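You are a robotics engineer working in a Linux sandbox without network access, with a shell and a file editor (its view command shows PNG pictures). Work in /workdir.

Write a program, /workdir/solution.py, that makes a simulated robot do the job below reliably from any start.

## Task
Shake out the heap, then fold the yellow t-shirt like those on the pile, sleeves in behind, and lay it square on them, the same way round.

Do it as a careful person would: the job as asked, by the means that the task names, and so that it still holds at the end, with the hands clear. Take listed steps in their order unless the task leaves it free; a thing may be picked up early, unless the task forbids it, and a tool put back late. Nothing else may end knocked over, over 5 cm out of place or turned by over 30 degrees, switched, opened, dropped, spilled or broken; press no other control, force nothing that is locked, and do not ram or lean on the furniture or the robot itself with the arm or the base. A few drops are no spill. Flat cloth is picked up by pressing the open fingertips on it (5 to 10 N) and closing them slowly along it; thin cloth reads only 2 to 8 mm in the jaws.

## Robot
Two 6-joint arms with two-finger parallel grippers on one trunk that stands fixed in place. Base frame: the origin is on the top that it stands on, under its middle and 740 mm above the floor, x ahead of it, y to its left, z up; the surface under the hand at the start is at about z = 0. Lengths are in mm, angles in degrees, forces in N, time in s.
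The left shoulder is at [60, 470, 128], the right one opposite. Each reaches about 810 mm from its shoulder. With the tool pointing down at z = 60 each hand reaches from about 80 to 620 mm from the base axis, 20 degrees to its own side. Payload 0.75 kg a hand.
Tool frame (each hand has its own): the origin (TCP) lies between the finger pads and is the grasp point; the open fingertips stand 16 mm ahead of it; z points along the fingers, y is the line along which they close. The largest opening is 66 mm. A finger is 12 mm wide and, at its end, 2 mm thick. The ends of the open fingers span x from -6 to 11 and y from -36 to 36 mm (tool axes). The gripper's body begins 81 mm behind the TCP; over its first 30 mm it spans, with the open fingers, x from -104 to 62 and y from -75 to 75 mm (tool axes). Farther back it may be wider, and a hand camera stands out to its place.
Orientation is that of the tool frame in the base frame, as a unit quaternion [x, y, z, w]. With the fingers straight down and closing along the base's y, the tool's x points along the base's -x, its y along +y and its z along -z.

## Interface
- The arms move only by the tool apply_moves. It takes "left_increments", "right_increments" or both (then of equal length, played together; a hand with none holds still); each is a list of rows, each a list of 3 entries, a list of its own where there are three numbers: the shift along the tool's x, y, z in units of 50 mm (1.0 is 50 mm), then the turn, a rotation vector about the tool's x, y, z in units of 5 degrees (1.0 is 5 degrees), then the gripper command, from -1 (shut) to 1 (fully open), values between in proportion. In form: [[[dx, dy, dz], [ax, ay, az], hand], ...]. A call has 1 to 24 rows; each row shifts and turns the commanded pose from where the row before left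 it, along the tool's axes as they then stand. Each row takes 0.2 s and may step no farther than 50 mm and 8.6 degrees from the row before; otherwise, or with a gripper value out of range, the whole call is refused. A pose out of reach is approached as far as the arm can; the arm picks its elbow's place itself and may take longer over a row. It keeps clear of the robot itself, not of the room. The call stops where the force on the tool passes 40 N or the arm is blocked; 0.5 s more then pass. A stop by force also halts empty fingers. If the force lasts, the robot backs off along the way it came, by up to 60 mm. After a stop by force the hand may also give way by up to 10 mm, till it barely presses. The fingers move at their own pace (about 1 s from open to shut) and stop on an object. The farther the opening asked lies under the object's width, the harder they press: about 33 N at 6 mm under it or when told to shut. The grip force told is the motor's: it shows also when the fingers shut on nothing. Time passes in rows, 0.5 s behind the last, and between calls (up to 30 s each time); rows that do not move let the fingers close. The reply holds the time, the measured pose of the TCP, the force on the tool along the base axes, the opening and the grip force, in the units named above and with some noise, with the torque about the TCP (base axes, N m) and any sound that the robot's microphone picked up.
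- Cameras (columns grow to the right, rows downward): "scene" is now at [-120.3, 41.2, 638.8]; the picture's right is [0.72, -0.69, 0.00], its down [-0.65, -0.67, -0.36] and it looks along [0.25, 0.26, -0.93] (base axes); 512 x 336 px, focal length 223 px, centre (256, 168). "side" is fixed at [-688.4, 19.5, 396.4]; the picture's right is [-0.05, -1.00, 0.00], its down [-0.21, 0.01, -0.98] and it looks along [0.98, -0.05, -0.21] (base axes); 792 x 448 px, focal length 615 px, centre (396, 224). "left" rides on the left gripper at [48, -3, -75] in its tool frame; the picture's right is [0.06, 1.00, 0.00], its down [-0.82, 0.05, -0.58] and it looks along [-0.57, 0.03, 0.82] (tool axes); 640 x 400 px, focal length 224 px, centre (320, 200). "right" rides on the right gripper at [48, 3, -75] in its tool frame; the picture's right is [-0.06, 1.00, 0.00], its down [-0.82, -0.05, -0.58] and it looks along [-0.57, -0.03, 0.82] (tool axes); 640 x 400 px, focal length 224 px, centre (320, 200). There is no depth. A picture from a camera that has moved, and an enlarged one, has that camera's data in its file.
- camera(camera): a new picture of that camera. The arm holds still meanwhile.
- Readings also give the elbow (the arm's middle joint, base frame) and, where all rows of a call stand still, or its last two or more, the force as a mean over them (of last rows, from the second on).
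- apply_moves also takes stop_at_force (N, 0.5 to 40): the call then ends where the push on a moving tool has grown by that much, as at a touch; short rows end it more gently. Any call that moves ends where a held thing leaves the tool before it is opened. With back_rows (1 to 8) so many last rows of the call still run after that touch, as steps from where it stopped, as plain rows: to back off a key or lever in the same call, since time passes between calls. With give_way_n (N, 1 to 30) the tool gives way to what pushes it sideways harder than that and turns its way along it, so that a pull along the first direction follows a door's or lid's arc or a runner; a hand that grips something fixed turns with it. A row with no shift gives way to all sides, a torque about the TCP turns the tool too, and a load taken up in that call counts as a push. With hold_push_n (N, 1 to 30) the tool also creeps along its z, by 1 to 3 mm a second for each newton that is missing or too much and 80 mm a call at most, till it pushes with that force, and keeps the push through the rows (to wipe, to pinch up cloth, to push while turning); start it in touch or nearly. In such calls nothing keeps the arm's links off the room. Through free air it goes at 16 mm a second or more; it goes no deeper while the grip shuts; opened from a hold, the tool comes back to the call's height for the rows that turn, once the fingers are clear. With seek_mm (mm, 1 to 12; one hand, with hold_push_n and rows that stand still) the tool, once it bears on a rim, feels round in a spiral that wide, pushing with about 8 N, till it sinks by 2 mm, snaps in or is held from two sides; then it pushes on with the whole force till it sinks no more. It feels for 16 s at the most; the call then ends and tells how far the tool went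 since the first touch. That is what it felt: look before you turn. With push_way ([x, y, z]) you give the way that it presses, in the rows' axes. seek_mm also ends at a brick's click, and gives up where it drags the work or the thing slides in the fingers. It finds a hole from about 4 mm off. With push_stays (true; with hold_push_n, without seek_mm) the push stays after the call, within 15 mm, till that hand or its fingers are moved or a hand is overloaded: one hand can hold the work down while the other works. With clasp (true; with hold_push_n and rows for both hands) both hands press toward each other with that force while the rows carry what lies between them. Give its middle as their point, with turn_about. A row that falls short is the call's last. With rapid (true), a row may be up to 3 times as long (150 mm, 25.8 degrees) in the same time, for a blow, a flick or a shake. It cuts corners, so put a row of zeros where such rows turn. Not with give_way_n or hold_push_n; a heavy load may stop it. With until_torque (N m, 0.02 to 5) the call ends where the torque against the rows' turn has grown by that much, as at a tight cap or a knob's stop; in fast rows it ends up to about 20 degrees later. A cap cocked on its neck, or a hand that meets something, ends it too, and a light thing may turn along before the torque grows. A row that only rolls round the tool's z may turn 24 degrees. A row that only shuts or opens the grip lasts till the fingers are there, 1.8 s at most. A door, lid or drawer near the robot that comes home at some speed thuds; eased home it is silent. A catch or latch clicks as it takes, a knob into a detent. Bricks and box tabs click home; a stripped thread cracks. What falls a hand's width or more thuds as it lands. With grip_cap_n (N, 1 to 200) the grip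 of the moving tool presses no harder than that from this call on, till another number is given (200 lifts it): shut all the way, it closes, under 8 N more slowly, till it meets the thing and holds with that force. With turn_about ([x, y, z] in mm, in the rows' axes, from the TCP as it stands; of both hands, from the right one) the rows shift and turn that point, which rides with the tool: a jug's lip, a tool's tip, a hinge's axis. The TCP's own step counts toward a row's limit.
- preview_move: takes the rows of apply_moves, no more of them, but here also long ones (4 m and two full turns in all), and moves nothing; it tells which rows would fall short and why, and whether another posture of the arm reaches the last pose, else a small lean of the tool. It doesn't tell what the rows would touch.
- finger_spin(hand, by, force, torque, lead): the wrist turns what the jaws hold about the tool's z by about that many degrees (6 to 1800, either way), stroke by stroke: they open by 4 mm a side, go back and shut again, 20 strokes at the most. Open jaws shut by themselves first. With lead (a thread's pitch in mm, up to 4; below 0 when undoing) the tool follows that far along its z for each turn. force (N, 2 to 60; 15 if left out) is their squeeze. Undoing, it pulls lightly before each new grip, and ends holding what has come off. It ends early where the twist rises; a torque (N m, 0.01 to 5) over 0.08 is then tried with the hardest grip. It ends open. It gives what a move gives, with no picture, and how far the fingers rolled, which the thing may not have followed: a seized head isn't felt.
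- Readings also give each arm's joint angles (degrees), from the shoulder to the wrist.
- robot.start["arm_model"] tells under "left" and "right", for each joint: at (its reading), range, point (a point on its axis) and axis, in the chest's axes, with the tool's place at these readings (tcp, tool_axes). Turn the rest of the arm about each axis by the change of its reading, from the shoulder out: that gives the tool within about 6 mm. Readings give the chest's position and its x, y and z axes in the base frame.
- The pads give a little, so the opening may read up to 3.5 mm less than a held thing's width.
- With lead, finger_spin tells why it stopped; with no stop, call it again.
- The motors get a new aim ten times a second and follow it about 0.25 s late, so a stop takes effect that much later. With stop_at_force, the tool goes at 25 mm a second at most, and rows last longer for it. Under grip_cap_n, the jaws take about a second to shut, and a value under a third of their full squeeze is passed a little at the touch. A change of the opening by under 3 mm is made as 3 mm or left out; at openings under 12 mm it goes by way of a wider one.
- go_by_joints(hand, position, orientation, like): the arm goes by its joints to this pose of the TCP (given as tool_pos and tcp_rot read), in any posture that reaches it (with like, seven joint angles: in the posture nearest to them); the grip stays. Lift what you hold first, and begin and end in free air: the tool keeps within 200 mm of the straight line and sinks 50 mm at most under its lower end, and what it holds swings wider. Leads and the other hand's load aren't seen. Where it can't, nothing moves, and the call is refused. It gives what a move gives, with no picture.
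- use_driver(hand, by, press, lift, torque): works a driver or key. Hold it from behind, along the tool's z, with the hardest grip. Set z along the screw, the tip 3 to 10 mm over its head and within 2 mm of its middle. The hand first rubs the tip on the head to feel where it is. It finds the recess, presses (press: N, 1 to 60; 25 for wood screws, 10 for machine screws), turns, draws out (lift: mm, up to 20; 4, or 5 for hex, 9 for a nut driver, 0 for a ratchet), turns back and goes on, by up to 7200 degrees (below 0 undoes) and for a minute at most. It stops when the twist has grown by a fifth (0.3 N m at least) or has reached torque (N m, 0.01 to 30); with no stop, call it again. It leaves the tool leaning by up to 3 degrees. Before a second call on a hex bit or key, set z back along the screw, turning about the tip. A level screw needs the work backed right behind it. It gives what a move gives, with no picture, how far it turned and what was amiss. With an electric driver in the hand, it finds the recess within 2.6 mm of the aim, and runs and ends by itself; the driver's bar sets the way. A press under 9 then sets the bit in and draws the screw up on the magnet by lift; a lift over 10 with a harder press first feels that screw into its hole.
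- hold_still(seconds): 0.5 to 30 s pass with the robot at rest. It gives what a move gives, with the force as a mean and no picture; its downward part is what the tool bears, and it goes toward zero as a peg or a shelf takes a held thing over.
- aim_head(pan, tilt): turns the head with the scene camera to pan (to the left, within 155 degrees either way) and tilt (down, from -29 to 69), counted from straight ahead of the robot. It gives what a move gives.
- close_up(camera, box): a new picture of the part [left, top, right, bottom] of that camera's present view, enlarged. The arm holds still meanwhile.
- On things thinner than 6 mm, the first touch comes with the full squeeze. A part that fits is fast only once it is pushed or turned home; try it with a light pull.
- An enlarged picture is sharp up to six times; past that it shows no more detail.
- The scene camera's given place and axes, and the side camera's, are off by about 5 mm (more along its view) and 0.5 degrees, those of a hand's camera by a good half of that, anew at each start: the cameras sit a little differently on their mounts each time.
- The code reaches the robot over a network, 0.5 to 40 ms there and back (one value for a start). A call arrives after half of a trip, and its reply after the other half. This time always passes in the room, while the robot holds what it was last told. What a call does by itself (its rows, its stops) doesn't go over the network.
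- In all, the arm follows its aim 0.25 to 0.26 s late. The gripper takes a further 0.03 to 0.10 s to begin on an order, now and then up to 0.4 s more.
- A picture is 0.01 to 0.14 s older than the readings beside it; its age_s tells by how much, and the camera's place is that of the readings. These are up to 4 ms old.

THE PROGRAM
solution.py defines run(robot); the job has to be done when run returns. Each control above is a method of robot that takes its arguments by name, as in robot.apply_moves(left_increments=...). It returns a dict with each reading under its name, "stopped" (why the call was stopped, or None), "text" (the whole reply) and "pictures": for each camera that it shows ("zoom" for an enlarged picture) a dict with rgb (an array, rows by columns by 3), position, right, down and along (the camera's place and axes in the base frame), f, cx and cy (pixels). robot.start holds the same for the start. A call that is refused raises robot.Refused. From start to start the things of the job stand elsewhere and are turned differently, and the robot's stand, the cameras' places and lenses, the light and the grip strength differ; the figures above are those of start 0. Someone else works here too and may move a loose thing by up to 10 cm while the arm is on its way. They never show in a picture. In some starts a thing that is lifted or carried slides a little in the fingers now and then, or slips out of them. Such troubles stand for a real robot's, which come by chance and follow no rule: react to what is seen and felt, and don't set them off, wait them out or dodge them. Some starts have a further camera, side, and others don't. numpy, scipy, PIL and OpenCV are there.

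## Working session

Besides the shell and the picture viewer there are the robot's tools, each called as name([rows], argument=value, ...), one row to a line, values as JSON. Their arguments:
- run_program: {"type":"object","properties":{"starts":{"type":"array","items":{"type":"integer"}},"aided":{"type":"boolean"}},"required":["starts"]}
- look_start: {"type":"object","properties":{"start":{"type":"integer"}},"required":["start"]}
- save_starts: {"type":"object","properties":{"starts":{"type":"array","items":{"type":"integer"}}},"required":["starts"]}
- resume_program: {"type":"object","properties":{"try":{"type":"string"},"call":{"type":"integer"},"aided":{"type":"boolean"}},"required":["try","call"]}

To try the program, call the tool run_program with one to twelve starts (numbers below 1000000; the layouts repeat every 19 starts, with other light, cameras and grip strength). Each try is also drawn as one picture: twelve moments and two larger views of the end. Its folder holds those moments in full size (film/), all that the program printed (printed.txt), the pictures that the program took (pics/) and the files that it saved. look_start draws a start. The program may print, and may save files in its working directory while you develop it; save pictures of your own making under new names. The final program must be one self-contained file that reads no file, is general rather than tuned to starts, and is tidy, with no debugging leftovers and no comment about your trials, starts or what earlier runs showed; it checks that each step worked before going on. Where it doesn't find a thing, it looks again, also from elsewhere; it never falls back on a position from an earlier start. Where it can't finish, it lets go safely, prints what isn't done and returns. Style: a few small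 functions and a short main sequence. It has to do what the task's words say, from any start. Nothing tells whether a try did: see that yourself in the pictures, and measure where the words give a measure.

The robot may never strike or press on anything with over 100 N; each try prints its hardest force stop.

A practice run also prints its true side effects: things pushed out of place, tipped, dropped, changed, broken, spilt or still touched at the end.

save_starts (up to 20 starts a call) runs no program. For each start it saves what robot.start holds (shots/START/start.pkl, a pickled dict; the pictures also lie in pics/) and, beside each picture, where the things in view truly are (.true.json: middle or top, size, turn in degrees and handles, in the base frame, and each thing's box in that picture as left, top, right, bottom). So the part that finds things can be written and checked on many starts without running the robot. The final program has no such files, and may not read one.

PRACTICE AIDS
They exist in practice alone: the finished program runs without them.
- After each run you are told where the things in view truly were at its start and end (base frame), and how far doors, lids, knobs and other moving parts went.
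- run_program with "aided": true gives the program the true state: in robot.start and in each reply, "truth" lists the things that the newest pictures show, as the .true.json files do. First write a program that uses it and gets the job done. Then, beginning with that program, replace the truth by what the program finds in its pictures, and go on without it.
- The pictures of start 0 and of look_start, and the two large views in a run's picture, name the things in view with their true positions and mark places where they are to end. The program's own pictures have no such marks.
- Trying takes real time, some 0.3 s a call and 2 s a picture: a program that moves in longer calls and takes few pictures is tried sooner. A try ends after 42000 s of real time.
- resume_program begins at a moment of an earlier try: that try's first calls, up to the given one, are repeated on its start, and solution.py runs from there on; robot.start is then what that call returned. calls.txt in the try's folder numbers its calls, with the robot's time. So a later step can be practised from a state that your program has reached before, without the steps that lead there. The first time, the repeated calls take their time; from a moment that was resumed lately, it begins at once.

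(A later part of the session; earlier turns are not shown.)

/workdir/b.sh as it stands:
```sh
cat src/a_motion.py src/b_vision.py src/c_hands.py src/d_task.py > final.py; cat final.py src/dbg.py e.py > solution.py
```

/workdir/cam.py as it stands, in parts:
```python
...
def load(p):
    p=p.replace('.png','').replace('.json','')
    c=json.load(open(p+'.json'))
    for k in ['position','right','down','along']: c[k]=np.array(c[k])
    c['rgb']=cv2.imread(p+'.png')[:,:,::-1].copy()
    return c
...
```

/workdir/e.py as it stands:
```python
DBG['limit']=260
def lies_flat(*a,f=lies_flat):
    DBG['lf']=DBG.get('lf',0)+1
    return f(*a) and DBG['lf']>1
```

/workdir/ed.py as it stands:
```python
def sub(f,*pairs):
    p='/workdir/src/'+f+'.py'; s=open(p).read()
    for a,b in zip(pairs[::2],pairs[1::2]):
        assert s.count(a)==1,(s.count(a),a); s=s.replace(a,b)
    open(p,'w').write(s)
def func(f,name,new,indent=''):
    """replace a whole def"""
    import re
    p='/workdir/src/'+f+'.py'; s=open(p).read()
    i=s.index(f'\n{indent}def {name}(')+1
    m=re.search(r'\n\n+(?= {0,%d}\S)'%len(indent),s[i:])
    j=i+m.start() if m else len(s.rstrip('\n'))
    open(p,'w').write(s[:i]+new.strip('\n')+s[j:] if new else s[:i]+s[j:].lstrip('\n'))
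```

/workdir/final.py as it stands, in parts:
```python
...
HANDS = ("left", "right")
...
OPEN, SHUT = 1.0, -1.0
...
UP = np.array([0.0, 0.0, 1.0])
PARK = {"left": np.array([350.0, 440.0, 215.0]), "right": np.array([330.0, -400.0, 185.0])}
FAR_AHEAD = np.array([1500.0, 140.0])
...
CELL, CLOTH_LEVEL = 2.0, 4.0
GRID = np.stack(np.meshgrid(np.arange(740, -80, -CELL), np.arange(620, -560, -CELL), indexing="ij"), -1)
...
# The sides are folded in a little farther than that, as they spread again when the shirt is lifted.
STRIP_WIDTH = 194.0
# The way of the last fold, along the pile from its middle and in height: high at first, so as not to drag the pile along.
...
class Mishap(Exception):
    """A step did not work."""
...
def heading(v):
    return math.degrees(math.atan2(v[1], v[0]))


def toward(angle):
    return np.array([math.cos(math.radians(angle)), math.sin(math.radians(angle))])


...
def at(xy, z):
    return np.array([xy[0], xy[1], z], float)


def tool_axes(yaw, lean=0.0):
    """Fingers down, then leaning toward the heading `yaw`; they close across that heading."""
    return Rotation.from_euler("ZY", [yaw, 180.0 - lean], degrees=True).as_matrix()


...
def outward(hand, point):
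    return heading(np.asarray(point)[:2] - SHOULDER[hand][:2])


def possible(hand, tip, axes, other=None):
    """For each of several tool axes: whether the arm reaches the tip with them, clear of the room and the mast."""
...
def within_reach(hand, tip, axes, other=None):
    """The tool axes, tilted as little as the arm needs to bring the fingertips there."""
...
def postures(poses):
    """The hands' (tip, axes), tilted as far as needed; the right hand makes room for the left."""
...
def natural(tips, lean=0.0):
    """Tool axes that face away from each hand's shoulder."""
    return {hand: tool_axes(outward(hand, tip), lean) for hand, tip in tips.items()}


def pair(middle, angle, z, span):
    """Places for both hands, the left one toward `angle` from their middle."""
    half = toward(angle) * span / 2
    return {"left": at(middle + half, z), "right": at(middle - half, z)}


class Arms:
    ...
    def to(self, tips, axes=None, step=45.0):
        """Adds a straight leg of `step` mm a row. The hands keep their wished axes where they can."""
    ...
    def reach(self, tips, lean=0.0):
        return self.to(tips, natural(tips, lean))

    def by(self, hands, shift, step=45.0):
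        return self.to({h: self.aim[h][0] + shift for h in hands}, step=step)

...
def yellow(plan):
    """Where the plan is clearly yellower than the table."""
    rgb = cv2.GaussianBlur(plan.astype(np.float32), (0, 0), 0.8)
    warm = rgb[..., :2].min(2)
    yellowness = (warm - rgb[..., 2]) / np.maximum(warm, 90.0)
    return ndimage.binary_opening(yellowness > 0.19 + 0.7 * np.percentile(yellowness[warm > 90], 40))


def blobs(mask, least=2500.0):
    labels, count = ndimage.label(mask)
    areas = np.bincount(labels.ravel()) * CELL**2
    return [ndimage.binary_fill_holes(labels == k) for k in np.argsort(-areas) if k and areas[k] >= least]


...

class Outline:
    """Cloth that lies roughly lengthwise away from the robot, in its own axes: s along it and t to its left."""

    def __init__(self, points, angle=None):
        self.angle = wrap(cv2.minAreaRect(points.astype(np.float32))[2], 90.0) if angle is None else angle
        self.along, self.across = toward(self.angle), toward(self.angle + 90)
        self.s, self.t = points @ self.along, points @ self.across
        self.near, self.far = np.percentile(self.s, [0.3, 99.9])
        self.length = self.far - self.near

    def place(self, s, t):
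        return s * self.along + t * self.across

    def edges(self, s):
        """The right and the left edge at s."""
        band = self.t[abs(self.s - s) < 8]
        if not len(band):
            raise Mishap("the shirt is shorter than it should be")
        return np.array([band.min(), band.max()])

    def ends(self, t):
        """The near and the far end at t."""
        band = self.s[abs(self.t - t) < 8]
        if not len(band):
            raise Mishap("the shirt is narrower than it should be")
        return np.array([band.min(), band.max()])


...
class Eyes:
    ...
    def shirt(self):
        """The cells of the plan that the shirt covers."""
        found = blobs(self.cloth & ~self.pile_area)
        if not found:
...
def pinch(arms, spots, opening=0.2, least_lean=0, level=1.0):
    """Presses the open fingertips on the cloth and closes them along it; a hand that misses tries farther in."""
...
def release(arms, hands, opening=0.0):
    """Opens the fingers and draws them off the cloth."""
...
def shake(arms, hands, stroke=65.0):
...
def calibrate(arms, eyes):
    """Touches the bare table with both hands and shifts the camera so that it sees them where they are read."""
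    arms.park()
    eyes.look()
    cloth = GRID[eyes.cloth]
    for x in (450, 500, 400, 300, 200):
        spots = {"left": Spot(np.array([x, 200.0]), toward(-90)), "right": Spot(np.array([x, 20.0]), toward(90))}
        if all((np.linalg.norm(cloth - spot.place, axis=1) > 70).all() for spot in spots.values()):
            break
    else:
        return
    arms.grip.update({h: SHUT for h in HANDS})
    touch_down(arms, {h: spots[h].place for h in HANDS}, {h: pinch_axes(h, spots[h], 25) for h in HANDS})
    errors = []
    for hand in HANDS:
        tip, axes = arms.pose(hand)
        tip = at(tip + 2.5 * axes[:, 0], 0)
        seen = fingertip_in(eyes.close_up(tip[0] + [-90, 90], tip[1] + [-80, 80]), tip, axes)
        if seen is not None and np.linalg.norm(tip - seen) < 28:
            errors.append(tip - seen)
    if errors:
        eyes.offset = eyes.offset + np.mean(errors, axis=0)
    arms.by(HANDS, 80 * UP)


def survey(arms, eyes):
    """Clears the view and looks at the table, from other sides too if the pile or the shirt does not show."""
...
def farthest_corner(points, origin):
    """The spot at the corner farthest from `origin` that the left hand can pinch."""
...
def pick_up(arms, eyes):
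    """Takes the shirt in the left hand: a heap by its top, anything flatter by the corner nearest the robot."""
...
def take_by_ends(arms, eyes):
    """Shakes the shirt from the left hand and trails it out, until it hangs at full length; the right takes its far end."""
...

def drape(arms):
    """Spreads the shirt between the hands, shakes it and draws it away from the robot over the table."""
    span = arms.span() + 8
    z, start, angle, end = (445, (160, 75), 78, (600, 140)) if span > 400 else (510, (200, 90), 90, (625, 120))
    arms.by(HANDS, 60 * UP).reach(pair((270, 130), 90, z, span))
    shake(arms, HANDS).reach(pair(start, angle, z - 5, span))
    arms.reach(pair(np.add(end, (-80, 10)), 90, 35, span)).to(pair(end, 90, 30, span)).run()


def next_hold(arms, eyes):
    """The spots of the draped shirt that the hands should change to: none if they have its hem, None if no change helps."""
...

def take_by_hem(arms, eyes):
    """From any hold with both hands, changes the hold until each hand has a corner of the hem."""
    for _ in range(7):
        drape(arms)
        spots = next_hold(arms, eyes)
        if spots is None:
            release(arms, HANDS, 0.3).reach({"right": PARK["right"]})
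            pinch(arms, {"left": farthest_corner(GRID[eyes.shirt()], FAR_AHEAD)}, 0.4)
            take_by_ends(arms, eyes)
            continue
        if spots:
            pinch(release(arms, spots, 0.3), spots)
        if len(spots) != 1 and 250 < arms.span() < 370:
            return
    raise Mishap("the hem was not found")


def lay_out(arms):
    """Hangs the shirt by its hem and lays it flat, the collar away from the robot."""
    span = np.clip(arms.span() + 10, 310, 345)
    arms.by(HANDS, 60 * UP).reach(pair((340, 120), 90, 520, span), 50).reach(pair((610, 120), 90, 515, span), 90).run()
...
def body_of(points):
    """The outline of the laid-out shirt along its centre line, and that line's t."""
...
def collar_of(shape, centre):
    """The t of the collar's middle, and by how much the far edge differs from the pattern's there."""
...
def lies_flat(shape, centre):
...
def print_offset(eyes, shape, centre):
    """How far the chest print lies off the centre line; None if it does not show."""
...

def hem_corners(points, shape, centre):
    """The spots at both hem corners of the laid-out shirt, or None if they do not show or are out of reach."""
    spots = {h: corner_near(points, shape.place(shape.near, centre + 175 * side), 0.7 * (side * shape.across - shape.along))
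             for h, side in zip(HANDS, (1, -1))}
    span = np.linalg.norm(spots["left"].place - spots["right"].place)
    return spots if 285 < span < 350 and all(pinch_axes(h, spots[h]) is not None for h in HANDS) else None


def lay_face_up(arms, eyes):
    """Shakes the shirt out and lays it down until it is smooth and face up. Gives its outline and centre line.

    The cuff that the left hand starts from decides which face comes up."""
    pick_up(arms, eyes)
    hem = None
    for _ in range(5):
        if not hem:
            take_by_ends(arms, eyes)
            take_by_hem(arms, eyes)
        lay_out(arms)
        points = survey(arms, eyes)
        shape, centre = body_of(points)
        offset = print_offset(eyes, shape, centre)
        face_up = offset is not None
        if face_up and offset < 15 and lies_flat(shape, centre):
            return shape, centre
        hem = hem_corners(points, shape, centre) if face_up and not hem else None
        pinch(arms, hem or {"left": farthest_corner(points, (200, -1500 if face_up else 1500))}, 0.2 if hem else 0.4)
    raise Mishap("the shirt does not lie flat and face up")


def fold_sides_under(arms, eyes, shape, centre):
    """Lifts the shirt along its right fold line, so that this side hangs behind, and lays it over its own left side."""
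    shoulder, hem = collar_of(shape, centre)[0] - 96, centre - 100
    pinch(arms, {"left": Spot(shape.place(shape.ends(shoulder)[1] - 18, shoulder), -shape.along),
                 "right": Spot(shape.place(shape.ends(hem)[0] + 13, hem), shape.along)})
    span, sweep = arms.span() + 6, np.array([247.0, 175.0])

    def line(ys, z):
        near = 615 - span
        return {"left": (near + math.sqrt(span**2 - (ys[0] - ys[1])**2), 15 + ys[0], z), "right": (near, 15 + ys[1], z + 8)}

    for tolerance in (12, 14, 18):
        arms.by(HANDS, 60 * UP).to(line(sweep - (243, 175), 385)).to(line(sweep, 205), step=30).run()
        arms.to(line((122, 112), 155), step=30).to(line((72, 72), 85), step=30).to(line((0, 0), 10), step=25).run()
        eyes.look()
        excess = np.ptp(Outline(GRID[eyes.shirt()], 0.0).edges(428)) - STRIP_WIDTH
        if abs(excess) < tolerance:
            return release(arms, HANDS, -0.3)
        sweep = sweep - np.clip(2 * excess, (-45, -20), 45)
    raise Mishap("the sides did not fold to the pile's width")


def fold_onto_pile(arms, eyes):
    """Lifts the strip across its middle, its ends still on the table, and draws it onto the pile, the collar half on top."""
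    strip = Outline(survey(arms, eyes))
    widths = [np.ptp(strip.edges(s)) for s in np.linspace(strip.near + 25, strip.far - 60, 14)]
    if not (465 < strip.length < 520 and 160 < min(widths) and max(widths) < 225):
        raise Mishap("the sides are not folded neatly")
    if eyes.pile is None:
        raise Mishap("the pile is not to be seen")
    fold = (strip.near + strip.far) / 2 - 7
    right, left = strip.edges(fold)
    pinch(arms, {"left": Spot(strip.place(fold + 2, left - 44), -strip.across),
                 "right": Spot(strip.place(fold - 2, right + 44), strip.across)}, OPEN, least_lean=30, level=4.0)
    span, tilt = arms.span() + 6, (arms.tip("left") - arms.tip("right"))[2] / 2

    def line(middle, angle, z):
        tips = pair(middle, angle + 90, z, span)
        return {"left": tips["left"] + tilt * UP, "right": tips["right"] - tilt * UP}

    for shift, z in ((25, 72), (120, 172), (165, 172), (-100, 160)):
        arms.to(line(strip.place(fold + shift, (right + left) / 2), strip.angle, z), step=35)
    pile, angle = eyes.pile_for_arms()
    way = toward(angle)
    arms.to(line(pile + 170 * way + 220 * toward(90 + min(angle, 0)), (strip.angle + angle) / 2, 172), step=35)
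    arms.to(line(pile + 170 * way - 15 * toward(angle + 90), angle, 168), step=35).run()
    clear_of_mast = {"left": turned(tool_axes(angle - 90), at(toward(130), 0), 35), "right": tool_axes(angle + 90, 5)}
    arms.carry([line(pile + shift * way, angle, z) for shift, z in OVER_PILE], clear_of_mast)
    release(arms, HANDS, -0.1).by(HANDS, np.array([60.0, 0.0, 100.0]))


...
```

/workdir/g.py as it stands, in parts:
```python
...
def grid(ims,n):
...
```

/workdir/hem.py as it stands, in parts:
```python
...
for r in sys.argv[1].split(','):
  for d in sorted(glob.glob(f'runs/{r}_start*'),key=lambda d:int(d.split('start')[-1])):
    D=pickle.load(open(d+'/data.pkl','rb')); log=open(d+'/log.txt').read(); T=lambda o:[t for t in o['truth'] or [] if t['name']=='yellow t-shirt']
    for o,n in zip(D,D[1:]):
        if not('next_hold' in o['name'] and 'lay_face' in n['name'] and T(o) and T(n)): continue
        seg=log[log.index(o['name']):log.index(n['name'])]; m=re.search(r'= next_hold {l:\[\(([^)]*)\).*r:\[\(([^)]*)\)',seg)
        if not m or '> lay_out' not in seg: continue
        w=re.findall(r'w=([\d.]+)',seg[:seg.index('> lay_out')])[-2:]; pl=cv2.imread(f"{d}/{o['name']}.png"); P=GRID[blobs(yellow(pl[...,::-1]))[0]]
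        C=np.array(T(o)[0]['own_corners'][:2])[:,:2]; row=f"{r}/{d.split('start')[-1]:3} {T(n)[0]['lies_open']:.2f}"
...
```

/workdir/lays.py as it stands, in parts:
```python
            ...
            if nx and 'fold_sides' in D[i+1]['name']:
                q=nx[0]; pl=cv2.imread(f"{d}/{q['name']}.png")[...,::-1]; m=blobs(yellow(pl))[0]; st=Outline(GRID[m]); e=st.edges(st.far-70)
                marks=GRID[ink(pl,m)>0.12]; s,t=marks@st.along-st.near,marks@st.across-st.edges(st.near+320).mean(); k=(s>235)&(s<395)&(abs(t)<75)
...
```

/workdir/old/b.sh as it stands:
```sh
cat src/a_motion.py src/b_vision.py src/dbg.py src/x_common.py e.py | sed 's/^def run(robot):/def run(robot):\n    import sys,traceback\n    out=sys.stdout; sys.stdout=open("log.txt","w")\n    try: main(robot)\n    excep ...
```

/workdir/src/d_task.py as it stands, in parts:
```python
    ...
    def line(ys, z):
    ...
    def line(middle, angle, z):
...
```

View /workdir/v/a.png

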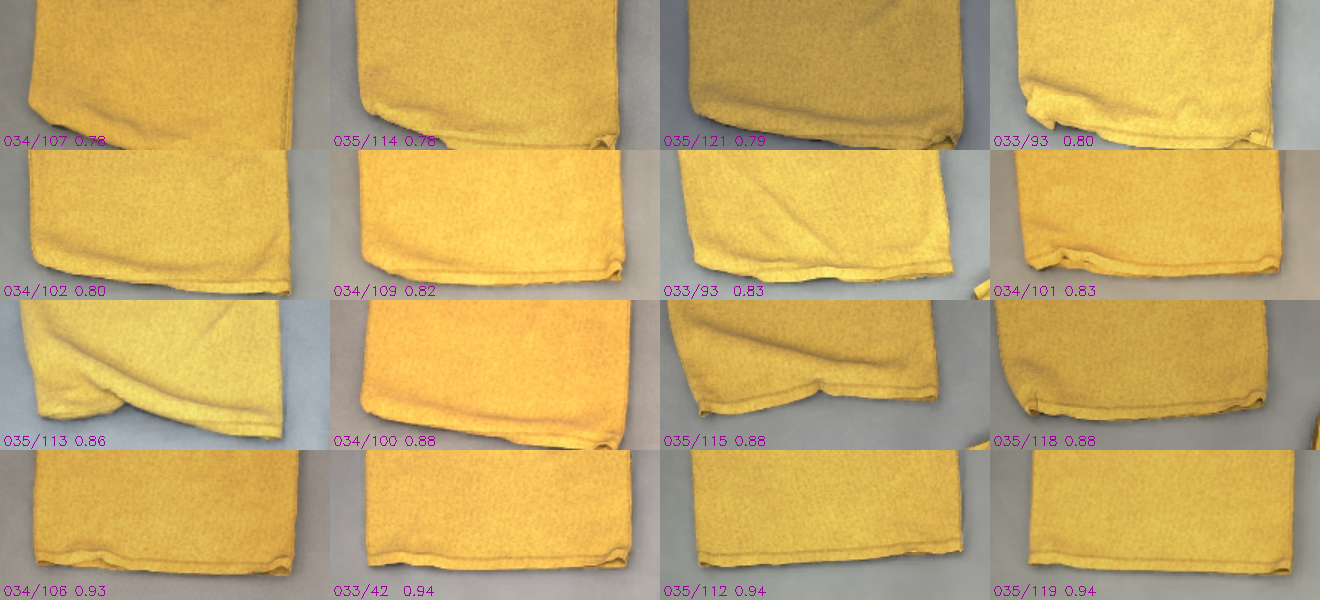

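```bash
cd /workdir && for s in 035_start114 034_start101 035_start117; do grep -A4 '> drape' runs/$s/log.txt | grep 'drape t=.*real' | head -3 | sed 's/real=[0-9]* //; s/^ *//' | cut -c1-140; done; cat > /tmp/t.py <<'E'
from final import *
for z in (440,480,520):
  for p in [(212,320),(180,300),(150,280),(130,260),(110,240),(160,320),(130,300)]:
    tip=at(p,z); ax=within_reach('left',tip,tool_axes(outward('left',tip))); ok=possible('left',tip,ax[None])[0]
    q=(108,p[1]-500); tr=at(q,z); ar=within_reach('right',tr,tool_axes(outward('right',tr))); okr=possible('right',tr,ar[None])[0]
    print(z,p,int(ok),'lean %.0f'%math.degrees(math.acos(-ax[2,2])),'to %.0f'%heading(ax[:,2]),'| R',q,int(okr),'lean %.0f'%math.degrees(math.acos(-ar[2,2])),'to %.0f'%heading(ar[:,2]))
E
python3 /tmp/t.py
```

```text
drape t=54.6 | l (283,348,349) e(-1,0,2) ln=19 F(0,0,4) w=3.0 g=26 | r (200,-163,345) e(-1,0,-1) ln=15 F(0,3,5) w=4.2 g=4
drape t=57.7 | l (593,401,23) e(-6,0,-7) ln=19 F(-11,1,1) w=3.0 g=26 | r (594,-119,24) e(-5,0,-6) ln=17 F(4,3,3) w=4.4 g=4
drape t=129.7 | l (304,343,317) e(-2,-1,1) ln=17 F(0,-1,5) w=3.2 g=6 | r (231,-148,316) e(-3,0,0) ln=13 F(1,1,4) w=2.0 g=30
drape t=53.4 | l (257,324,377) e(-1,-1,0) ln=23 F(2,-1,6) w=1.8 g=26 | r (174,-147,367) e(1,5,-10) ln=15 F(3,9,9) w=3.5 g=26
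drape t=56.9 | l (592,386,22) e(-7,2,-8) ln=19 F(-10,3,1) w=1.8 g=27 | r (593,-102,20) e(-6,0,-9) ln=16 F(-15,-9,0) w=3.1 g=26
drape t=105.0 | l (306,343,318) e(-1,-2,2) ln=17 F(0,-1,4) w=2.4 g=26 | r (233,-151,315) e(-1,-1,0) ln=13 F(0,1,4) w=2.1 g=5
drape t=53.6 | l (282,342,350) e(-2,-3,3) ln=19 F(0,-1,5) w=3.6 g=20 | r (199,-160,344) e(-2,0,-2) ln=14 F(1,3,6) w=3.2 g=3
drape t=56.8 | l (592,397,23) e(-7,0,-7) ln=19 F(-11,2,0) w=3.6 g=20 | r (595,-114,23) e(-4,3,-6) ln=17 F(2,3,3) w=3.6 g=3
440 (212, 320) 1 lean 24 to -82 | R (108, -180) 1 lean 18 to 107
440 (180, 300) 1 lean 33 to -100 | R (108, -200) 1 lean 18 to 107
440 (150, 280) 1 lean 42 to -117 | R (108, -220) 1 lean 18 to 106
440 (130, 260) 1 lean 57 to -117 | R (108, -240) 1 lean 18 to 95
440 (110, 240) 0 lean 0 to -78 | R (108, -260) 1 lean 18 to 94
440 (160, 320) 1 lean 33 to -94 | R (108, -180) 1 lean 18 to 107
440 (130, 300) 1 lean 42 to -105 | R (108, -200) 1 lean 18 to 107
480 (212, 320) 1 lean 30 to -67 | R (108, -180) 1 lean 27 to 103
480 (180, 300) 1 lean 39 to -85 | R (108, -200) 1 lean 27 to 102
480 (150, 280) 1 lean 45 to -102 | R (108, -220) 1 lean 27 to 102
480 (130, 260) 1 lean 54 to -117 | R (108, -240) 1 lean 27 to 101
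480 (110, 240) 1 lean 60 to -138 | R (108, -260) 1 lean 27 to 92
480 (160, 320) 0 lean 0 to -56 | R (108, -180) 1 lean 27 to 103
480 (130, 300) 0 lean 0 to -68 | R (108, -200) 1 lean 27 to 102
520 (212, 320) 1 lean 42 to -75 | R (108, -180) 1 lean 36 to 103
520 (180, 300) 1 lean 51 to -92 | R (108, -200) 1 lean 36 to 102
520 (150, 280) 1 lean 42 to -95 | R (108, -220) 1 lean 33 to 79
520 (130, 260) 1 lean 45 to -109 | R (108, -240) 1 lean 36 to 93
520 (110, 240) 1 lean 48 to -123 | R (108, -260) 1 lean 42 to 107
520 (160, 320) 0 lean 0 to -56 | R (108, -180) 1 lean 36 to 103
520 (130, 300) 0 lean 0 to -68 | R (108, -200) 1 lean 36 to 102
```

```bash
cd /workdir; grep -A9 '> calibrate' runs/035_start118/log.txt | tail -6 | cut -c1-170; grep -A6 '> fold_sides' runs/035_start118/log.txt | head -7 | cut -c1-170; cat > fl.py <<'E'
"""right fold line against its possible causes: python3 fl.py RUNS"""
import sys,glob,pickle
from final import *
rows=[]; V=lambda s:np.array(eval(s),float)
for r in sys.argv[1].split(','):
  for d in sorted(glob.glob(f'runs/{r}_start*'),key=lambda d:int(d.split('start')[-1])):
    D=[o for o in pickle.load(open(d+'/data.pkl','rb')) if o['name'][0]=='p']; log=open(d+'/log.txt').read(); T=lambda o:[t for t in o['truth'] or [] if t['name']=='yellow t-shirt']
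    try:
        pre=log[:log.index('= fingertip_in')]; tips=re.findall(r'\| l (\([^)]*\)).*\| r (\([^)]*\))',pre)[-1]; seen=re.findall(r'= fingertip_in (\([^)]*\))',log); cal=[V(a)[:2]-V(b)[:2] for a,b in zip(tips,seen)]; cal=(cal[0]-cal[1])/2
    except Exception: cal=np.zeros(2)*np.nan
    for i,o in enumerate(D[:-1]):
        nx=[q for q in D[i+1:i+5] if 'fold_onto' in q['name']]
        if not('lay_face' in o['name'] and 'fold_sides' in D[i+1]['name'] and nx and T(nx[0])): continue
        q=nx[0]; seg=log[log.index(o['name']):log.index(q['name'])]; sp=V(re.search(r'pinch \[ {l:\[(\([^)]*\))',seg)[1])
        L=[m for m in re.findall(r'\| l (\([^)]*\)) e\S+ ln=(\d+) F(\S+) w=([\d.]+)',seg)]; k=[float(m[3])<15 for m in L].index(True); m=L[k]
        st=Outline(GRID[blobs(yellow(cv2.imread(f"{d}/{q['name']}.png")[...,::-1]))[0]]); e=st.edges(st.far-70); n=np.array(T(q)[0]['neck'][:2])@st.across
        sh,c=body_of(GRID[blobs(yellow(cv2.imread(f"{d}/{o['name']}.png")[...,::-1]))[0]]); aimed=(np.array(T(o)[0]['neck'][:2])-sp)@sh.across
        rows.append((n-e[0],e[1]-n,aimed,sp[1]-V(L[k-1][0])[1],sp[1]-V(m[0])[1],float(m[3]),float(m[1]),V(m[0])[2],*cal,o['offset'][1],st.place(st.far-70,e[0])[1],f"{r}/{d.split('start')[-1]}"))
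rows.sort(); A=np.array([r[:-1] for r in rows]); A=A[~np.isnan(A).any(1)]
print('right left aimed  touch shut  w  lean  z  calx caly offy edge_y')
for r in rows[:6]+rows[-7:]: print(' '.join(f'{v:5.1f}' for v in r[:-1]),r[-1])
print(len(A),'mean',A.mean(0).round(1),'\nsd',A.std(0).round(1),'\ncorr',np.corrcoef(A.T)[0].round(2))
E
python3 fl.py 026,027,033,034,035
```

```text
  = fingertip_in (454,204,0.00)
  = fingertip_in (452,20,0.00)
> lay_face_up t= 8.2
> pick_up t= 8.2
      pick_up t=11.6 real=21 | l (351,438,201) e(0,-1,-14) ln=2 F(0,0,-5) w=0.0 g=16 | r (334,-397,179) e(3,3,-6) ln=1 F(9,2,2) w=0.0 g=16
   LOOK p02_pick_up [[[194 144 3] [109 127 20] [105 249 1.00] [175 71 1.00]] [29 196 3] 0.17 132]
> fold_sides_under t= 103.7
  = collar_of [115 2]
  pinch [ {l:[(542,51) (-1.00,-0.06)] r:[(99,23) (1.00,0.06)]}] 
      fold_sides_under t=107.7 real=2129 | l (543,52,4) e(0,0,3) ln=25 F(3,-4,11) w=40.0 g=0 | r (98,22,0.86) e(0,-1,0) ln=5 F(0,2,5) w=39.1 g=0
      fold_sides_under t=108.4 real=2158 | l (543,52,4) e(0,0,3) ln=25 F(2,-4,11) w=40.0 g=0 | r (98,23,-0.64) e(0,0,1) ln=5 F(0,2,6) w=39.4 g=0
      fold_sides_under t=110.2 real=2221 | l (544,51,4) e(1,0,3) ln=26 F(-13,12,8) w=3.8 g=8 | r (98,23,-1.14) e(0,0,4) ln=5 F(0,-3,9) w=3.8 g=21
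      fold_sides_under t=114.8 real=2374 | l (609,262,196) e(0,0,-8) ln=24 F(-14,6,-7) w=3.8 g=8 | r (164,188,200) e(2,-2,-13) ln=38 F(-4,-21,-6) w=3.5 g=22
right left aimed  touch shut  w  lean  z  calx caly offy edge_y
 74.5 117.5  82.4   0.0   1.0   4.2  21.0   6.0  -1.0   0.0   2.3  14.1 027/33
 77.7 117.2  94.2  -1.0  -2.0   3.6  20.0   7.0  -3.5  -3.5  -7.2  13.6 027/55
 78.0 110.6  94.9   2.0   2.0   3.9  31.0   7.0   1.5  -1.5  -9.7  15.7 035/116
 80.3 106.3  92.8   1.0   0.0   3.2  36.0  10.0  -1.0  -4.0  -0.9  11.8 026/15
 80.5 107.6  92.3   2.0   4.0   3.7  31.0   7.0   2.0  -1.5  -0.9  10.0 033/59
 81.5 112.6  92.2  -2.0   0.0   3.8  31.0   9.0  -2.0  -4.5 -12.3  10.0 033/50
109.7  82.4 101.9  -1.0   0.0   4.5  25.0   5.0  -3.5   2.0   2.6   1.8 026/26
110.0  94.0  93.4   0.0   2.0   3.5  31.0   5.0  -1.0  -1.0  -2.8  -6.0 035/118
111.3  84.8 102.4  -1.0   1.0   5.3  31.0   6.0  -2.0   0.0  -4.5  -2.0 033/45
112.7  93.3  97.0  -1.0   0.0   3.8  26.0   4.0  -1.0  -1.0  -2.8  -8.1 035/118
114.3  91.8  92.2   0.0   3.0   3.4  36.0   1.0   3.5  -3.5   8.4 -13.9 033/39
115.5  88.9  95.0   0.0   1.0   3.6  31.0   6.0  -3.5  -0.5 -11.7  -6.2 035/121
118.5  86.1  99.7  -1.0   2.0   5.1  26.0   7.0  -2.5  -1.5  -0.7  -8.3 035/122
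52 mean [94.2 98.1 95.4  0.6  0.4  3.8 30.4  7.1 -1.  -2.4 -1.4  8. ] 
sd [10.2  8.7  3.1  1.4  2.1  0.7  4.7  1.9  1.9  1.7  5.5  8. ] 
corr [ 1.   -0.79  0.57 -0.08  0.24  0.1   0.12 -0.39 -0.08  0.28 -0.03 -0.64]
```

```bash
cd /workdir && cat > /tmp/t.py <<'E'
import cv2,glob
from g import grid
ims=[]
for s in (118,122,121,116,120):
    F=sorted(glob.glob(f'runs/035_start{s}/p[0-9]*.png')); k=[i for i,f in enumerate(F) if 'fold_onto' in f][0]
    for f in F[k-1:k+1]:
        im=cv2.resize(cv2.imread(f)[35:175,190:335],None,fx=2.1,fy=2.1,interpolation=cv2.INTER_CUBIC); x=int((302.5-190)*2.1); cv2.line(im,(x,0),(x,300),(255,0,0),1)
        cv2.putText(im,f'{s} {f[18:31]}',(3,14),0,.5,(160,0,160),1); ims.append(im)
cv2.imwrite('v/a.png',grid(ims[::2]+ims[1::2],5))
E
python3 /tmp/t.py
```

```text
(no output)
```

View /workdir/v/a.png

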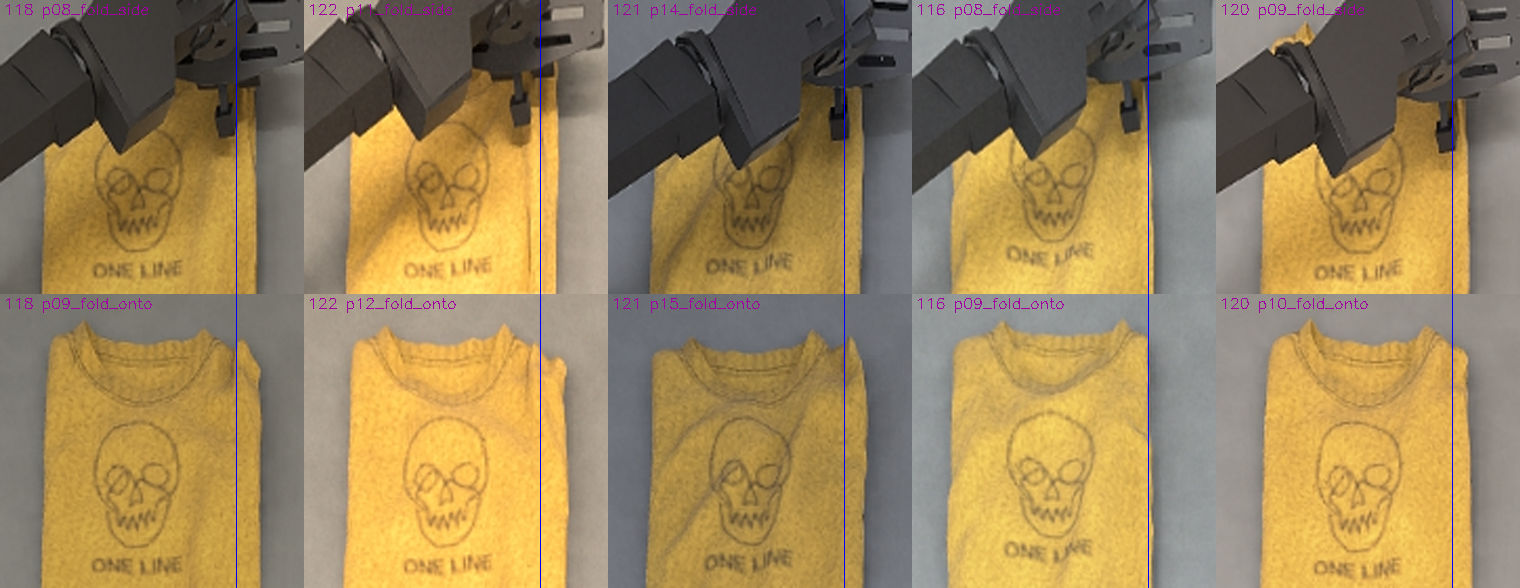

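```bash
cd /workdir; cat > /tmp/p.py <<'E'
from ed import *
func('d_task','hem_corners','')
func('d_task','lay_face_up','''def lay_face_up(arms, eyes):
    """Shakes the shirt out and lays it down until it is smooth and face up. Gives its outline and centre line.

    Begun anew from its left hem corner, it shows the same face again; from its right cuff, the other."""
    pick_up(arms, eyes)
    for _ in range(4):
        take_by_ends(arms, eyes)
        take_by_hem(arms, eyes)
        lay_out(arms)
        points = survey(arms, eyes)
        shape, centre = body_of(points)
        offset = print_offset(eyes, shape, centre)
        face_up = offset is not None
        if face_up and offset < 15 and lies_flat(shape, centre):
            return shape, centre
        pinch(arms, {"left": farthest_corner(points, (1500, -1000) if face_up else (200, 1500))}, 0.4)
    raise Mishap("the shirt does not lie flat and face up")
''')
func('d_task','drape','''def drape(arms):
    """Spreads the shirt between the hands, shakes it and draws it away from the robot over the table."""
    span = arms.span() + 8
    z, left, angle = (445, (168, 315), 84) if span > 400 else (510, (200, 260), 90)
    arms.by(HANDS, 60 * UP).reach(pair((270, 130), 90, z, span))
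    shake(arms, HANDS).reach(pair(left - toward(angle) * span / 2, angle, z - 5, span))
    arms.reach(pair((535, 145), 90, 35, span)).to(pair((635, 135), 90, 30, span)).run()
''')
func('d_task','take_by_hem','''def take_by_hem(arms, eyes):
    """From any hold with both hands, changes the hold until each hand has a corner of the hem."""
    tucks = 0
    for _ in range(9):
        drape(arms)
        spots = next_hold(arms, eyes)
        points = GRID[eyes.shirt()]
        if spots is None:
            release(arms, HANDS, 0.3).reach({"right": PARK["right"]})
            pinch(arms, {"left": farthest_corner(points, FAR_AHEAD)}, 0.4)
            take_by_ends(arms, eyes)
        elif len(spots) == 2 and tucks < 2 and any(tucked_under(points, spot) for spot in spots.values()):
            tucks += 1
        else:
            if spots:
                pinch(release(arms, spots, 0.3), spots)
            if len(spots) != 1 and 250 < arms.span() < 370:
                return
    raise Mishap("the hem was not found")
''')
sub('b_vision','''class Outline:
''','''def tucked_under(points, spot):
    """Whether the square corner at the spot looks blunt."""
    near = np.linalg.norm(points - spot.place + 15 * spot.inward, axis=1) < 40
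    return 360 * near.sum() * CELL**2 / (math.pi * 40**2) > 128


class Outline:
''')
sub('d_task','collar_of(shape, centre)[0] - 96','collar_of(shape, centre)[0] - 94','(12, 14, 18)','(11, 13, 18)',
'''        arms.to(line((122, 112), 155), step=30).to(line((72, 72), 85), step=30).to(line((0, 0), 10), step=25).run()
''','''        for ys, z in (((145, 125), 145), ((92, 86), 75), ((32, 30), 24), ((0, 0), 10)):
            arms.to(line(ys, z), step=30)
        arms.run()
''')
sub('a_motion','STRIP_WIDTH = 194.0','STRIP_WIDTH = 192.0')
E
python3 /tmp/p.py; echo "DBG['limit']=240" > e.py; sh b.sh; cat > /tmp/t.py <<'E'
from final import *
import final
class A(Arms):
    def __init__(s,span):
        s.sp=span; s.grip={h:SHUT for h in HANDS}; t=pair((500,140),90,5,span); s.axes=natural(t); s.aim=postures({h:(t[h],s.axes[h]) for h in HANDS}); s.path=[]
    def span(s): return s.sp
    def run(s):
        bad=[(h,p[h][0].round()) for p,_ in s.path for h in p if not possible(h,p[h][0],p[h][1][None])[0]]
        print(s.sp,len(s.path),bad[:3],[round(math.degrees(math.acos(-s.aim[h][1][2,2]))) for h in HANDS])
for sp in (250,330,390,400,450,500,550,590): drape(A(sp))
E
python3 /tmp/t.py; timeout 250 python3 mock2.py 3 | tail -2; grep -E '^>|no posture|Error|attempt' /tmp/mk/log.txt | tr '\n' ' '
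```

```text
250 38 [] [33, 48]
330 39 [] [33, 39]
390 40 [] [36, 33]
400 40 [] [36, 33]
450 40 [] [36, 30]
500 41 [] [36, 30]
550 42 [] [36, 30]
590 43 [] [36, 30]
sol.TimeUp

> calibrate t= 0 > lay_face_up t= 5.0 > pick_up t= 5.0 > take_by_ends t= 13.5 > drape t= 43.7 > next_hold t= 52.9 > lay_out t= 58.9 > take_by_ends t= 79.7 > drape t= 94.1 > next_hold t= 103.3 > lay_out t= 109.3 > fold_sides_under t= 124.7 > fault_on_pile t= 177.2 This attempt failed: the collar does not show in the middle. > take_back t= 182.5 > put_down t= 190.9 > lay_face_up t= 202.8 > pick_up t= 202.8 > take_by_ends t= 208.7 > drape t= 223.1 > next_hold t= 232.3 > lay_out t= 238.3 
```

run_program(starts=[101,102,107,112,113,114,116,118,121,122,125,128], aided=true)

```text
start 101: the program ran to its end; ended at 151 s after 154 calls; force stops 0; side effects: none; picture: runs/036_start101/film.png
truly, at the start (base frame, mm): yellow t-shirt middle [121.0, 148.0, 36.0], its own corners (two of the hem, then the upper outer ends) [[194.0, 144.0, 3.0], [109.0, 127.0, 20.0], [105.0, 249.0, 1.0], [175.0, 71.0, 1.0]], the middle of its top edge [29.0, 196.0, 3.0], 17% lying open; folded yellow t-shirt middle [124.0, -218.0, 31.0], turned -101.0 degrees; folded yellow t-shirt middle [133.0, -222.0, 10.0], turned -103.0 degrees
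truly, at the end (base frame, mm): yellow t-shirt middle [124.0, -231.0, 53.0], its own corners (two of the hem, then the upper outer ends) [[253.0, -190.0, 44.0], [223.0, -299.0, 50.0], [201.0, -256.0, 47.0], [152.0, -256.0, 46.0]], the middle of its top edge [247.0, -238.0, 44.0], 29% lying open; folded yellow t-shirt middle [123.0, -218.0, 31.0], turned -101.0 degrees; folded yellow t-shirt middle [133.0, -222.0, 10.0], turned -103.0 degrees

start 102: the program ran to its end; ended at 225 s after 193 calls; force stops 0; side effects: none; picture: runs/036_start102/film.png
truly, at the start (base frame, mm): yellow t-shirt middle [121.0, 148.0, 36.0], its own corners (two of the hem, then the upper outer ends) [[194.0, 144.0, 3.0], [109.0, 127.0, 20.0], [105.0, 249.0, 1.0], [175.0, 71.0, 1.0]], the middle of its top edge [29.0, 196.0, 3.0], 17% lying open; folded yellow t-shirt middle [134.0, -231.0, 31.0], turned -116.0 degrees; folded yellow t-shirt middle [144.0, -226.0, 10.0], turned -118.0 degrees
truly, at the end (base frame, mm): yellow t-shirt middle [123.0, -232.0, 54.0], its own corners (two of the hem, then the upper outer ends) [[239.0, -262.0, 50.0], [174.0, -328.0, 45.0], [207.0, -290.0, 46.0], [172.0, -247.0, 52.0]], the middle of its top edge [249.0, -271.0, 44.0], 29% lying open; folded yellow t-shirt middle [134.0, -231.0, 31.0], turned -116.0 degrees; folded yellow t-shirt middle [144.0, -226.0, 10.0], turned -118.0 degrees
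truly, parts that move: brown card box right side turns from 90 (shut) to 0 (open) degrees: 0 at the start, 0 to 0 on the way, 0 at the end; brown card box right front ear turns from 90 (shut) to 0 (open) degrees: -0 at the start, -0 to -0 on the way, -0 at the end; brown card box left side turns from 90 (shut) to 0 (open) degrees: 0 at the start, 0 to 0 on the way, 0 at the end; brown card box front wall turns from 90 (shut) to 0 (open) degrees: -0 at the start, -0 to -0 on the way, -0 at the end; brown card box wall top turns from 90 (shut) to 0 (open) degrees: -0 at the start, -0 to -0 on the way, -0 at the end; brown card box inner wall turns from 90 (shut) to 0 (open) degrees: 0 at the start, 0 to 0 on the way, 0 at the end

start 107: the program ran to its end; ended at 239 s after 212 calls; force stops 0; side effects: none; picture: runs/036_start107/film.png
truly, at the start (base frame, mm): yellow t-shirt middle [121.0, 148.0, 36.0], its own corners (two of the hem, then the upper outer ends) [[194.0, 144.0, 3.0], [109.0, 127.0, 20.0], [105.0, 249.0, 1.0], [175.0, 71.0, 1.0]], the middle of its top edge [29.0, 196.0, 3.0], 17% lying open; folded yellow t-shirt middle [99.0, -213.0, 31.0], turned -74.0 degrees; folded yellow t-shirt middle [109.0, -200.0, 10.0], turned -76.0 degrees
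truly, at the end (base frame, mm): yellow t-shirt middle [89.0, -212.0, 51.0], its own corners (two of the hem, then the upper outer ends) [[168.0, -124.0, 49.0], [216.0, -243.0, 31.0], [151.0, -171.0, 47.0], [140.0, -225.0, 47.0]], the middle of its top edge [199.0, -165.0, 30.0], 30% lying open; folded yellow t-shirt middle [109.0, -200.0, 10.0], turned -76.0 degrees; folded yellow t-shirt middle [67.0, -212.0, 31.0], turned -72.0 degrees

start 112: the program ran to its end; ended at 244 s after 218 calls; force stops 0; side effects: class tee is still touched; picture: runs/036_start112/film.png
truly, at the start (base frame, mm): yellow t-shirt middle [129.0, 112.0, 36.0], its own corners (two of the hem, then the upper outer ends) [[56.0, 116.0, 3.0], [141.0, 133.0, 20.0], [145.0, 11.0, 1.0], [75.0, 189.0, 1.0]], the middle of its top edge [221.0, 64.0, 3.0], 17% lying open; folded yellow t-shirt middle [188.0, -246.0, 31.0], turned -62.0 degrees; folded yellow t-shirt middle [188.0, -244.0, 10.0], turned -62.0 degrees
truly, at the end (base frame, mm): yellow t-shirt middle [348.0, 131.0, 5.0], its own corners (two of the hem, then the upper outer ends) [[84.0, 296.0, 17.0], [116.0, -50.0, 3.0], [504.0, -62.0, 9.0], [454.0, 301.0, 6.0]], the middle of its top edge [568.0, 141.0, 2.0], 92% lying open; folded yellow t-shirt middle [188.0, -244.0, 10.0], turned -62.0 degrees; folded yellow t-shirt middle [188.0, -246.0, 31.0], turned -62.0 degrees; chin layer middle [277.0, -221.0, -303.0], turned -90.0 degrees
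G['limit']: raise TimeUp()
                                        ^^^^^^^^^^^^^^
<run_path>.TimeUp

start 113: the program ran to its end; ended at 152 s after 152 calls; force stops 0; side effects: none; picture: runs/036_start113/film.png
truly, at the start (base frame, mm): yellow t-shirt middle [121.0, 148.0, 36.0], its own corners (two of the hem, then the upper outer ends) [[194.0, 144.0, 3.0], [109.0, 127.0, 20.0], [105.0, 249.0, 1.0], [175.0, 71.0, 1.0]], the middle of its top edge [29.0, 196.0, 3.0], 17% lying open; folded yellow t-shirt middle [248.0, -218.0, 31.0], turned -100.0 degrees; folded yellow t-shirt middle [258.0, -222.0, 10.0], turned -103.0 degrees
truly, at the end (base frame, mm): yellow t-shirt middle [242.0, -221.0, 54.0], its own corners (two of the hem, then the upper outer ends) [[358.0, -187.0, 53.0], [337.0, -297.0, 50.0], [310.0, -224.0, 59.0], [295.0, -228.0, 46.0]], the middle of its top edge [368.0, -221.0, 42.0], 28% lying open; folded yellow t-shirt middle [248.0, -218.0, 31.0], turned -100.0 degrees; folded yellow t-shirt middle [258.0, -222.0, 10.0], turned -103.0 degrees

start 114: the program ran to its end; ended at 244 s after 164 calls; force stops 2, the hardest at 40 N; side effects: class tee is still touched; picture: runs/036_start114/film.png
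truly, at the start (base frame, mm): yellow t-shirt middle [129.0, 162.0, 36.0], its own corners (two of the hem, then the upper outer ends) [[56.0, 166.0, 3.0], [141.0, 183.0, 20.0], [145.0, 61.0, 1.0], [75.0, 239.0, 1.0]], the middle of its top edge [221.0, 114.0, 3.0], 17% lying open; folded yellow t-shirt middle [76.0, -247.0, 31.0], turned -95.0 degrees; folded yellow t-shirt middle [85.0, -249.0, 10.0], turned -97.0 degrees
truly, at the end (base frame, mm): yellow t-shirt middle [521.0, 142.0, 5.0], its own corners (two of the hem, then the upper outer ends) [[286.0, -17.0, 9.0], [298.0, 305.0, 1.0], [640.0, 406.0, 11.0], [632.0, -130.0, 18.0]], the middle of its top edge [532.0, 140.0, 6.0], 73% lying open; folded yellow t-shirt middle [85.0, -249.0, 10.0], turned -97.0 degrees; folded yellow t-shirt middle [76.0, -247.0, 31.0], turned -95.0 degrees
G['limit']: raise TimeUp()
                                        ^^^^^^^^^^^^^^
<run_path>.TimeUp

start 116: the program ran to its end; ended at 243 s after 168 calls; force stops 1, the hardest at 40 N; side effects: class tee is still touched; picture: runs/036_start116/film.png
truly, at the start (base frame, mm): yellow t-shirt middle [129.0, 162.0, 36.0], its own corners (two of the hem, then the upper outer ends) [[56.0, 166.0, 3.0], [141.0, 183.0, 20.0], [145.0, 61.0, 1.0], [75.0, 239.0, 1.0]], the middle of its top edge [221.0, 114.0, 3.0], 17% lying open; folded yellow t-shirt middle [236.0, -209.0, 31.0], turned -103.0 degrees; folded yellow t-shirt middle [246.0, -212.0, 10.0], turned -105.0 degrees
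truly, at the end (base frame, mm): yellow t-shirt middle [532.0, 158.0, 6.0], its own corners (two of the hem, then the upper outer ends) [[631.0, -148.0, 7.0], [413.0, 119.0, 16.0], [624.0, 415.0, 30.0], [314.0, 40.0, 5.0]], the middle of its top edge [421.0, 305.0, 2.0], 66% lying open; folded yellow t-shirt middle [246.0, -212.0, 10.0], turned -105.0 degrees; folded yellow t-shirt middle [236.0, -209.0, 31.0], turned -103.0 degrees
G['limit']: raise TimeUp()
                                        ^^^^^^^^^^^^^^
<run_path>.TimeUp

start 118: the program ran to its end; ended at 240 s after 165 calls; force stops 1, the hardest at 40 N; side effects: class tee is still touched; picture: runs/036_start118/film.png
truly, at the start (base frame, mm): yellow t-shirt middle [121.0, 148.0, 36.0], its own corners (two of the hem, then the upper outer ends) [[194.0, 144.0, 3.0], [109.0, 127.0, 20.0], [105.0, 249.0, 1.0], [175.0, 71.0, 1.0]], the middle of its top edge [29.0, 196.0, 3.0], 17% lying open; folded yellow t-shirt middle [161.0, -214.0, 31.0], turned -104.0 degrees; folded yellow t-shirt middle [171.0, -216.0, 10.0], turned -107.0 degrees
truly, at the end (base frame, mm): yellow t-shirt middle [522.0, 163.0, 9.0], its own corners (two of the hem, then the upper outer ends) [[402.0, 112.0, 3.0], [643.0, -127.0, 11.0], [318.0, 49.0, 4.0], [607.0, 396.0, 30.0]], the middle of its top edge [415.0, 313.0, 3.0], 61% lying open; folded yellow t-shirt middle [171.0, -216.0, 10.0], turned -107.0 degrees; folded yellow t-shirt middle [161.0, -214.0, 31.0], turned -104.0 degrees
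G['limit']: raise TimeUp()
                                        ^^^^^^^^^^^^^^
<run_path>.TimeUp

start 121: the program ran to its end; ended at 152 s after 152 calls; force stops 0; side effects: none; picture: runs/036_start121/film.png
truly, at the start (base frame, mm): yellow t-shirt middle [121.0, 148.0, 36.0], its own corners (two of the hem, then the upper outer ends) [[194.0, 144.0, 3.0], [109.0, 127.0, 20.0], [105.0, 249.0, 1.0], [175.0, 71.0, 1.0]], the middle of its top edge [29.0, 196.0, 3.0], 17% lying open; folded yellow t-shirt middle [134.0, -231.0, 31.0], turned -116.0 degrees; folded yellow t-shirt middle [144.0, -226.0, 10.0], turned -118.0 degrees
truly, at the end (base frame, mm): yellow t-shirt middle [124.0, -240.0, 55.0], its own corners (two of the hem, then the upper outer ends) [[263.0, -225.0, 47.0], [172.0, -324.0, 52.0], [215.0, -270.0, 47.0], [125.0, -310.0, 61.0]], the middle of its top edge [251.0, -274.0, 39.0], 28% lying open; folded yellow t-shirt middle [134.0, -231.0, 31.0], turned -116.0 degrees; folded yellow t-shirt middle [144.0, -226.0, 10.0], turned -118.0 degrees

start 122: the program ran to its end; ended at 241 s after 160 calls; force stops 0; side effects: class tee is still touched; picture: runs/036_start122/film.png
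truly, at the start (base frame, mm): yellow t-shirt middle [121.0, 148.0, 36.0], its own corners (two of the hem, then the upper outer ends) [[194.0, 144.0, 3.0], [109.0, 127.0, 20.0], [105.0, 249.0, 1.0], [175.0, 71.0, 1.0]], the middle of its top edge [29.0, 196.0, 3.0], 17% lying open; folded yellow t-shirt middle [179.0, -234.0, 31.0], turned -79.0 degrees; folded yellow t-shirt middle [190.0, -221.0, 10.0], turned -81.0 degrees
truly, at the end (base frame, mm): yellow t-shirt middle [407.0, 200.0, 92.0], its own corners (two of the hem, then the upper outer ends) [[158.0, 132.0, 3.0], [158.0, 185.0, 149.0], [535.0, 205.0, 43.0], [516.0, 35.0, 6.0]], the middle of its top edge [624.0, 241.0, 122.0], 35% lying open
G['limit']: raise TimeUp()
                                        ^^^^^^^^^^^^^^
<run_path>.TimeUp

start 125: the program ran to its end; ended at 240 s after 203 calls; force stops 0; side effects: class tee is still touched; picture: runs/036_start125/film.png
truly, at the start (base frame, mm): yellow t-shirt middle [71.0, 198.0, 36.0], its own corners (two of the hem, then the upper outer ends) [[144.0, 194.0, 3.0], [59.0, 177.0, 20.0], [55.0, 299.0, 1.0], [125.0, 121.0, 1.0]], the middle of its top edge [-21.0, 246.0, 3.0], 17% lying open
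truly, at the end (base frame, mm): yellow t-shirt middle [45.0, -206.0, 56.0], its own corners (two of the hem, then the upper outer ends) [[137.0, -114.0, 50.0], [161.0, -238.0, 45.0], [108.0, -167.0, 53.0], [95.0, -174.0, 47.0]], the middle of its top edge [167.0, -176.0, 44.0], 27% lying open; folded yellow t-shirt middle [56.0, -199.0, 31.0], turned -75.0 degrees; folded yellow t-shirt middle [66.0, -186.0, 10.0], turned -78.0 degrees
truly, parts that move: brown card box right side turns from 90 (shut) to 0 (open) degrees: 0 at the start, 0 to 0 on the way, 0 at the end; brown card box right front ear turns from 90 (shut) to 0 (open) degrees: -0 at the start, -0 to -0 on the way, -0 at the end; brown card box front wall turns from 90 (shut) to 0 (open) degrees: -0 at the start, -0 to -0 on the way, -0 at the end; brown card box wall top turns from 90 (shut) to 0 (open) degrees: -0 at the start, -0 to -0 on the way, -0 at the end; brown card box inner wall turns from 90 (shut) to 0 (open) degrees: 0 at the start, 0 to 0 on the way, 0 at the end
G['limit']: raise TimeUp()
                                        ^^^^^^^^^^^^^^
<run_path>.TimeUp

start 128: the program ran to its end; ended at 131 s after 139 calls; force stops 0; side effects: none; picture: runs/036_start128/film.png
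truly, at the start (base frame, mm): yellow t-shirt middle [121.0, 148.0, 36.0], its own corners (two of the hem, then the upper outer ends) [[194.0, 144.0, 3.0], [109.0, 127.0, 20.0], [105.0, 249.0, 1.0], [175.0, 71.0, 1.0]], the middle of its top edge [29.0, 196.0, 3.0], 17% lying open; folded yellow t-shirt middle [208.0, -207.0, 31.0], turned -90.0 degrees; folded yellow t-shirt middle [217.0, -204.0, 10.0], turned -92.0 degrees
truly, at the end (base frame, mm): yellow t-shirt middle [190.0, -209.0, 53.0], its own corners (two of the hem, then the upper outer ends) [[306.0, -165.0, 48.0], [316.0, -288.0, 58.0], [259.0, -167.0, 55.0], [220.0, -265.0, 56.0]], the middle of its top edge [313.0, -199.0, 45.0], 27% lying open; folded yellow t-shirt middle [208.0, -207.0, 31.0], turned -90.0 degrees; folded yellow t-shirt middle [217.0, -204.0, 10.0], turned -92.0 degrees
```

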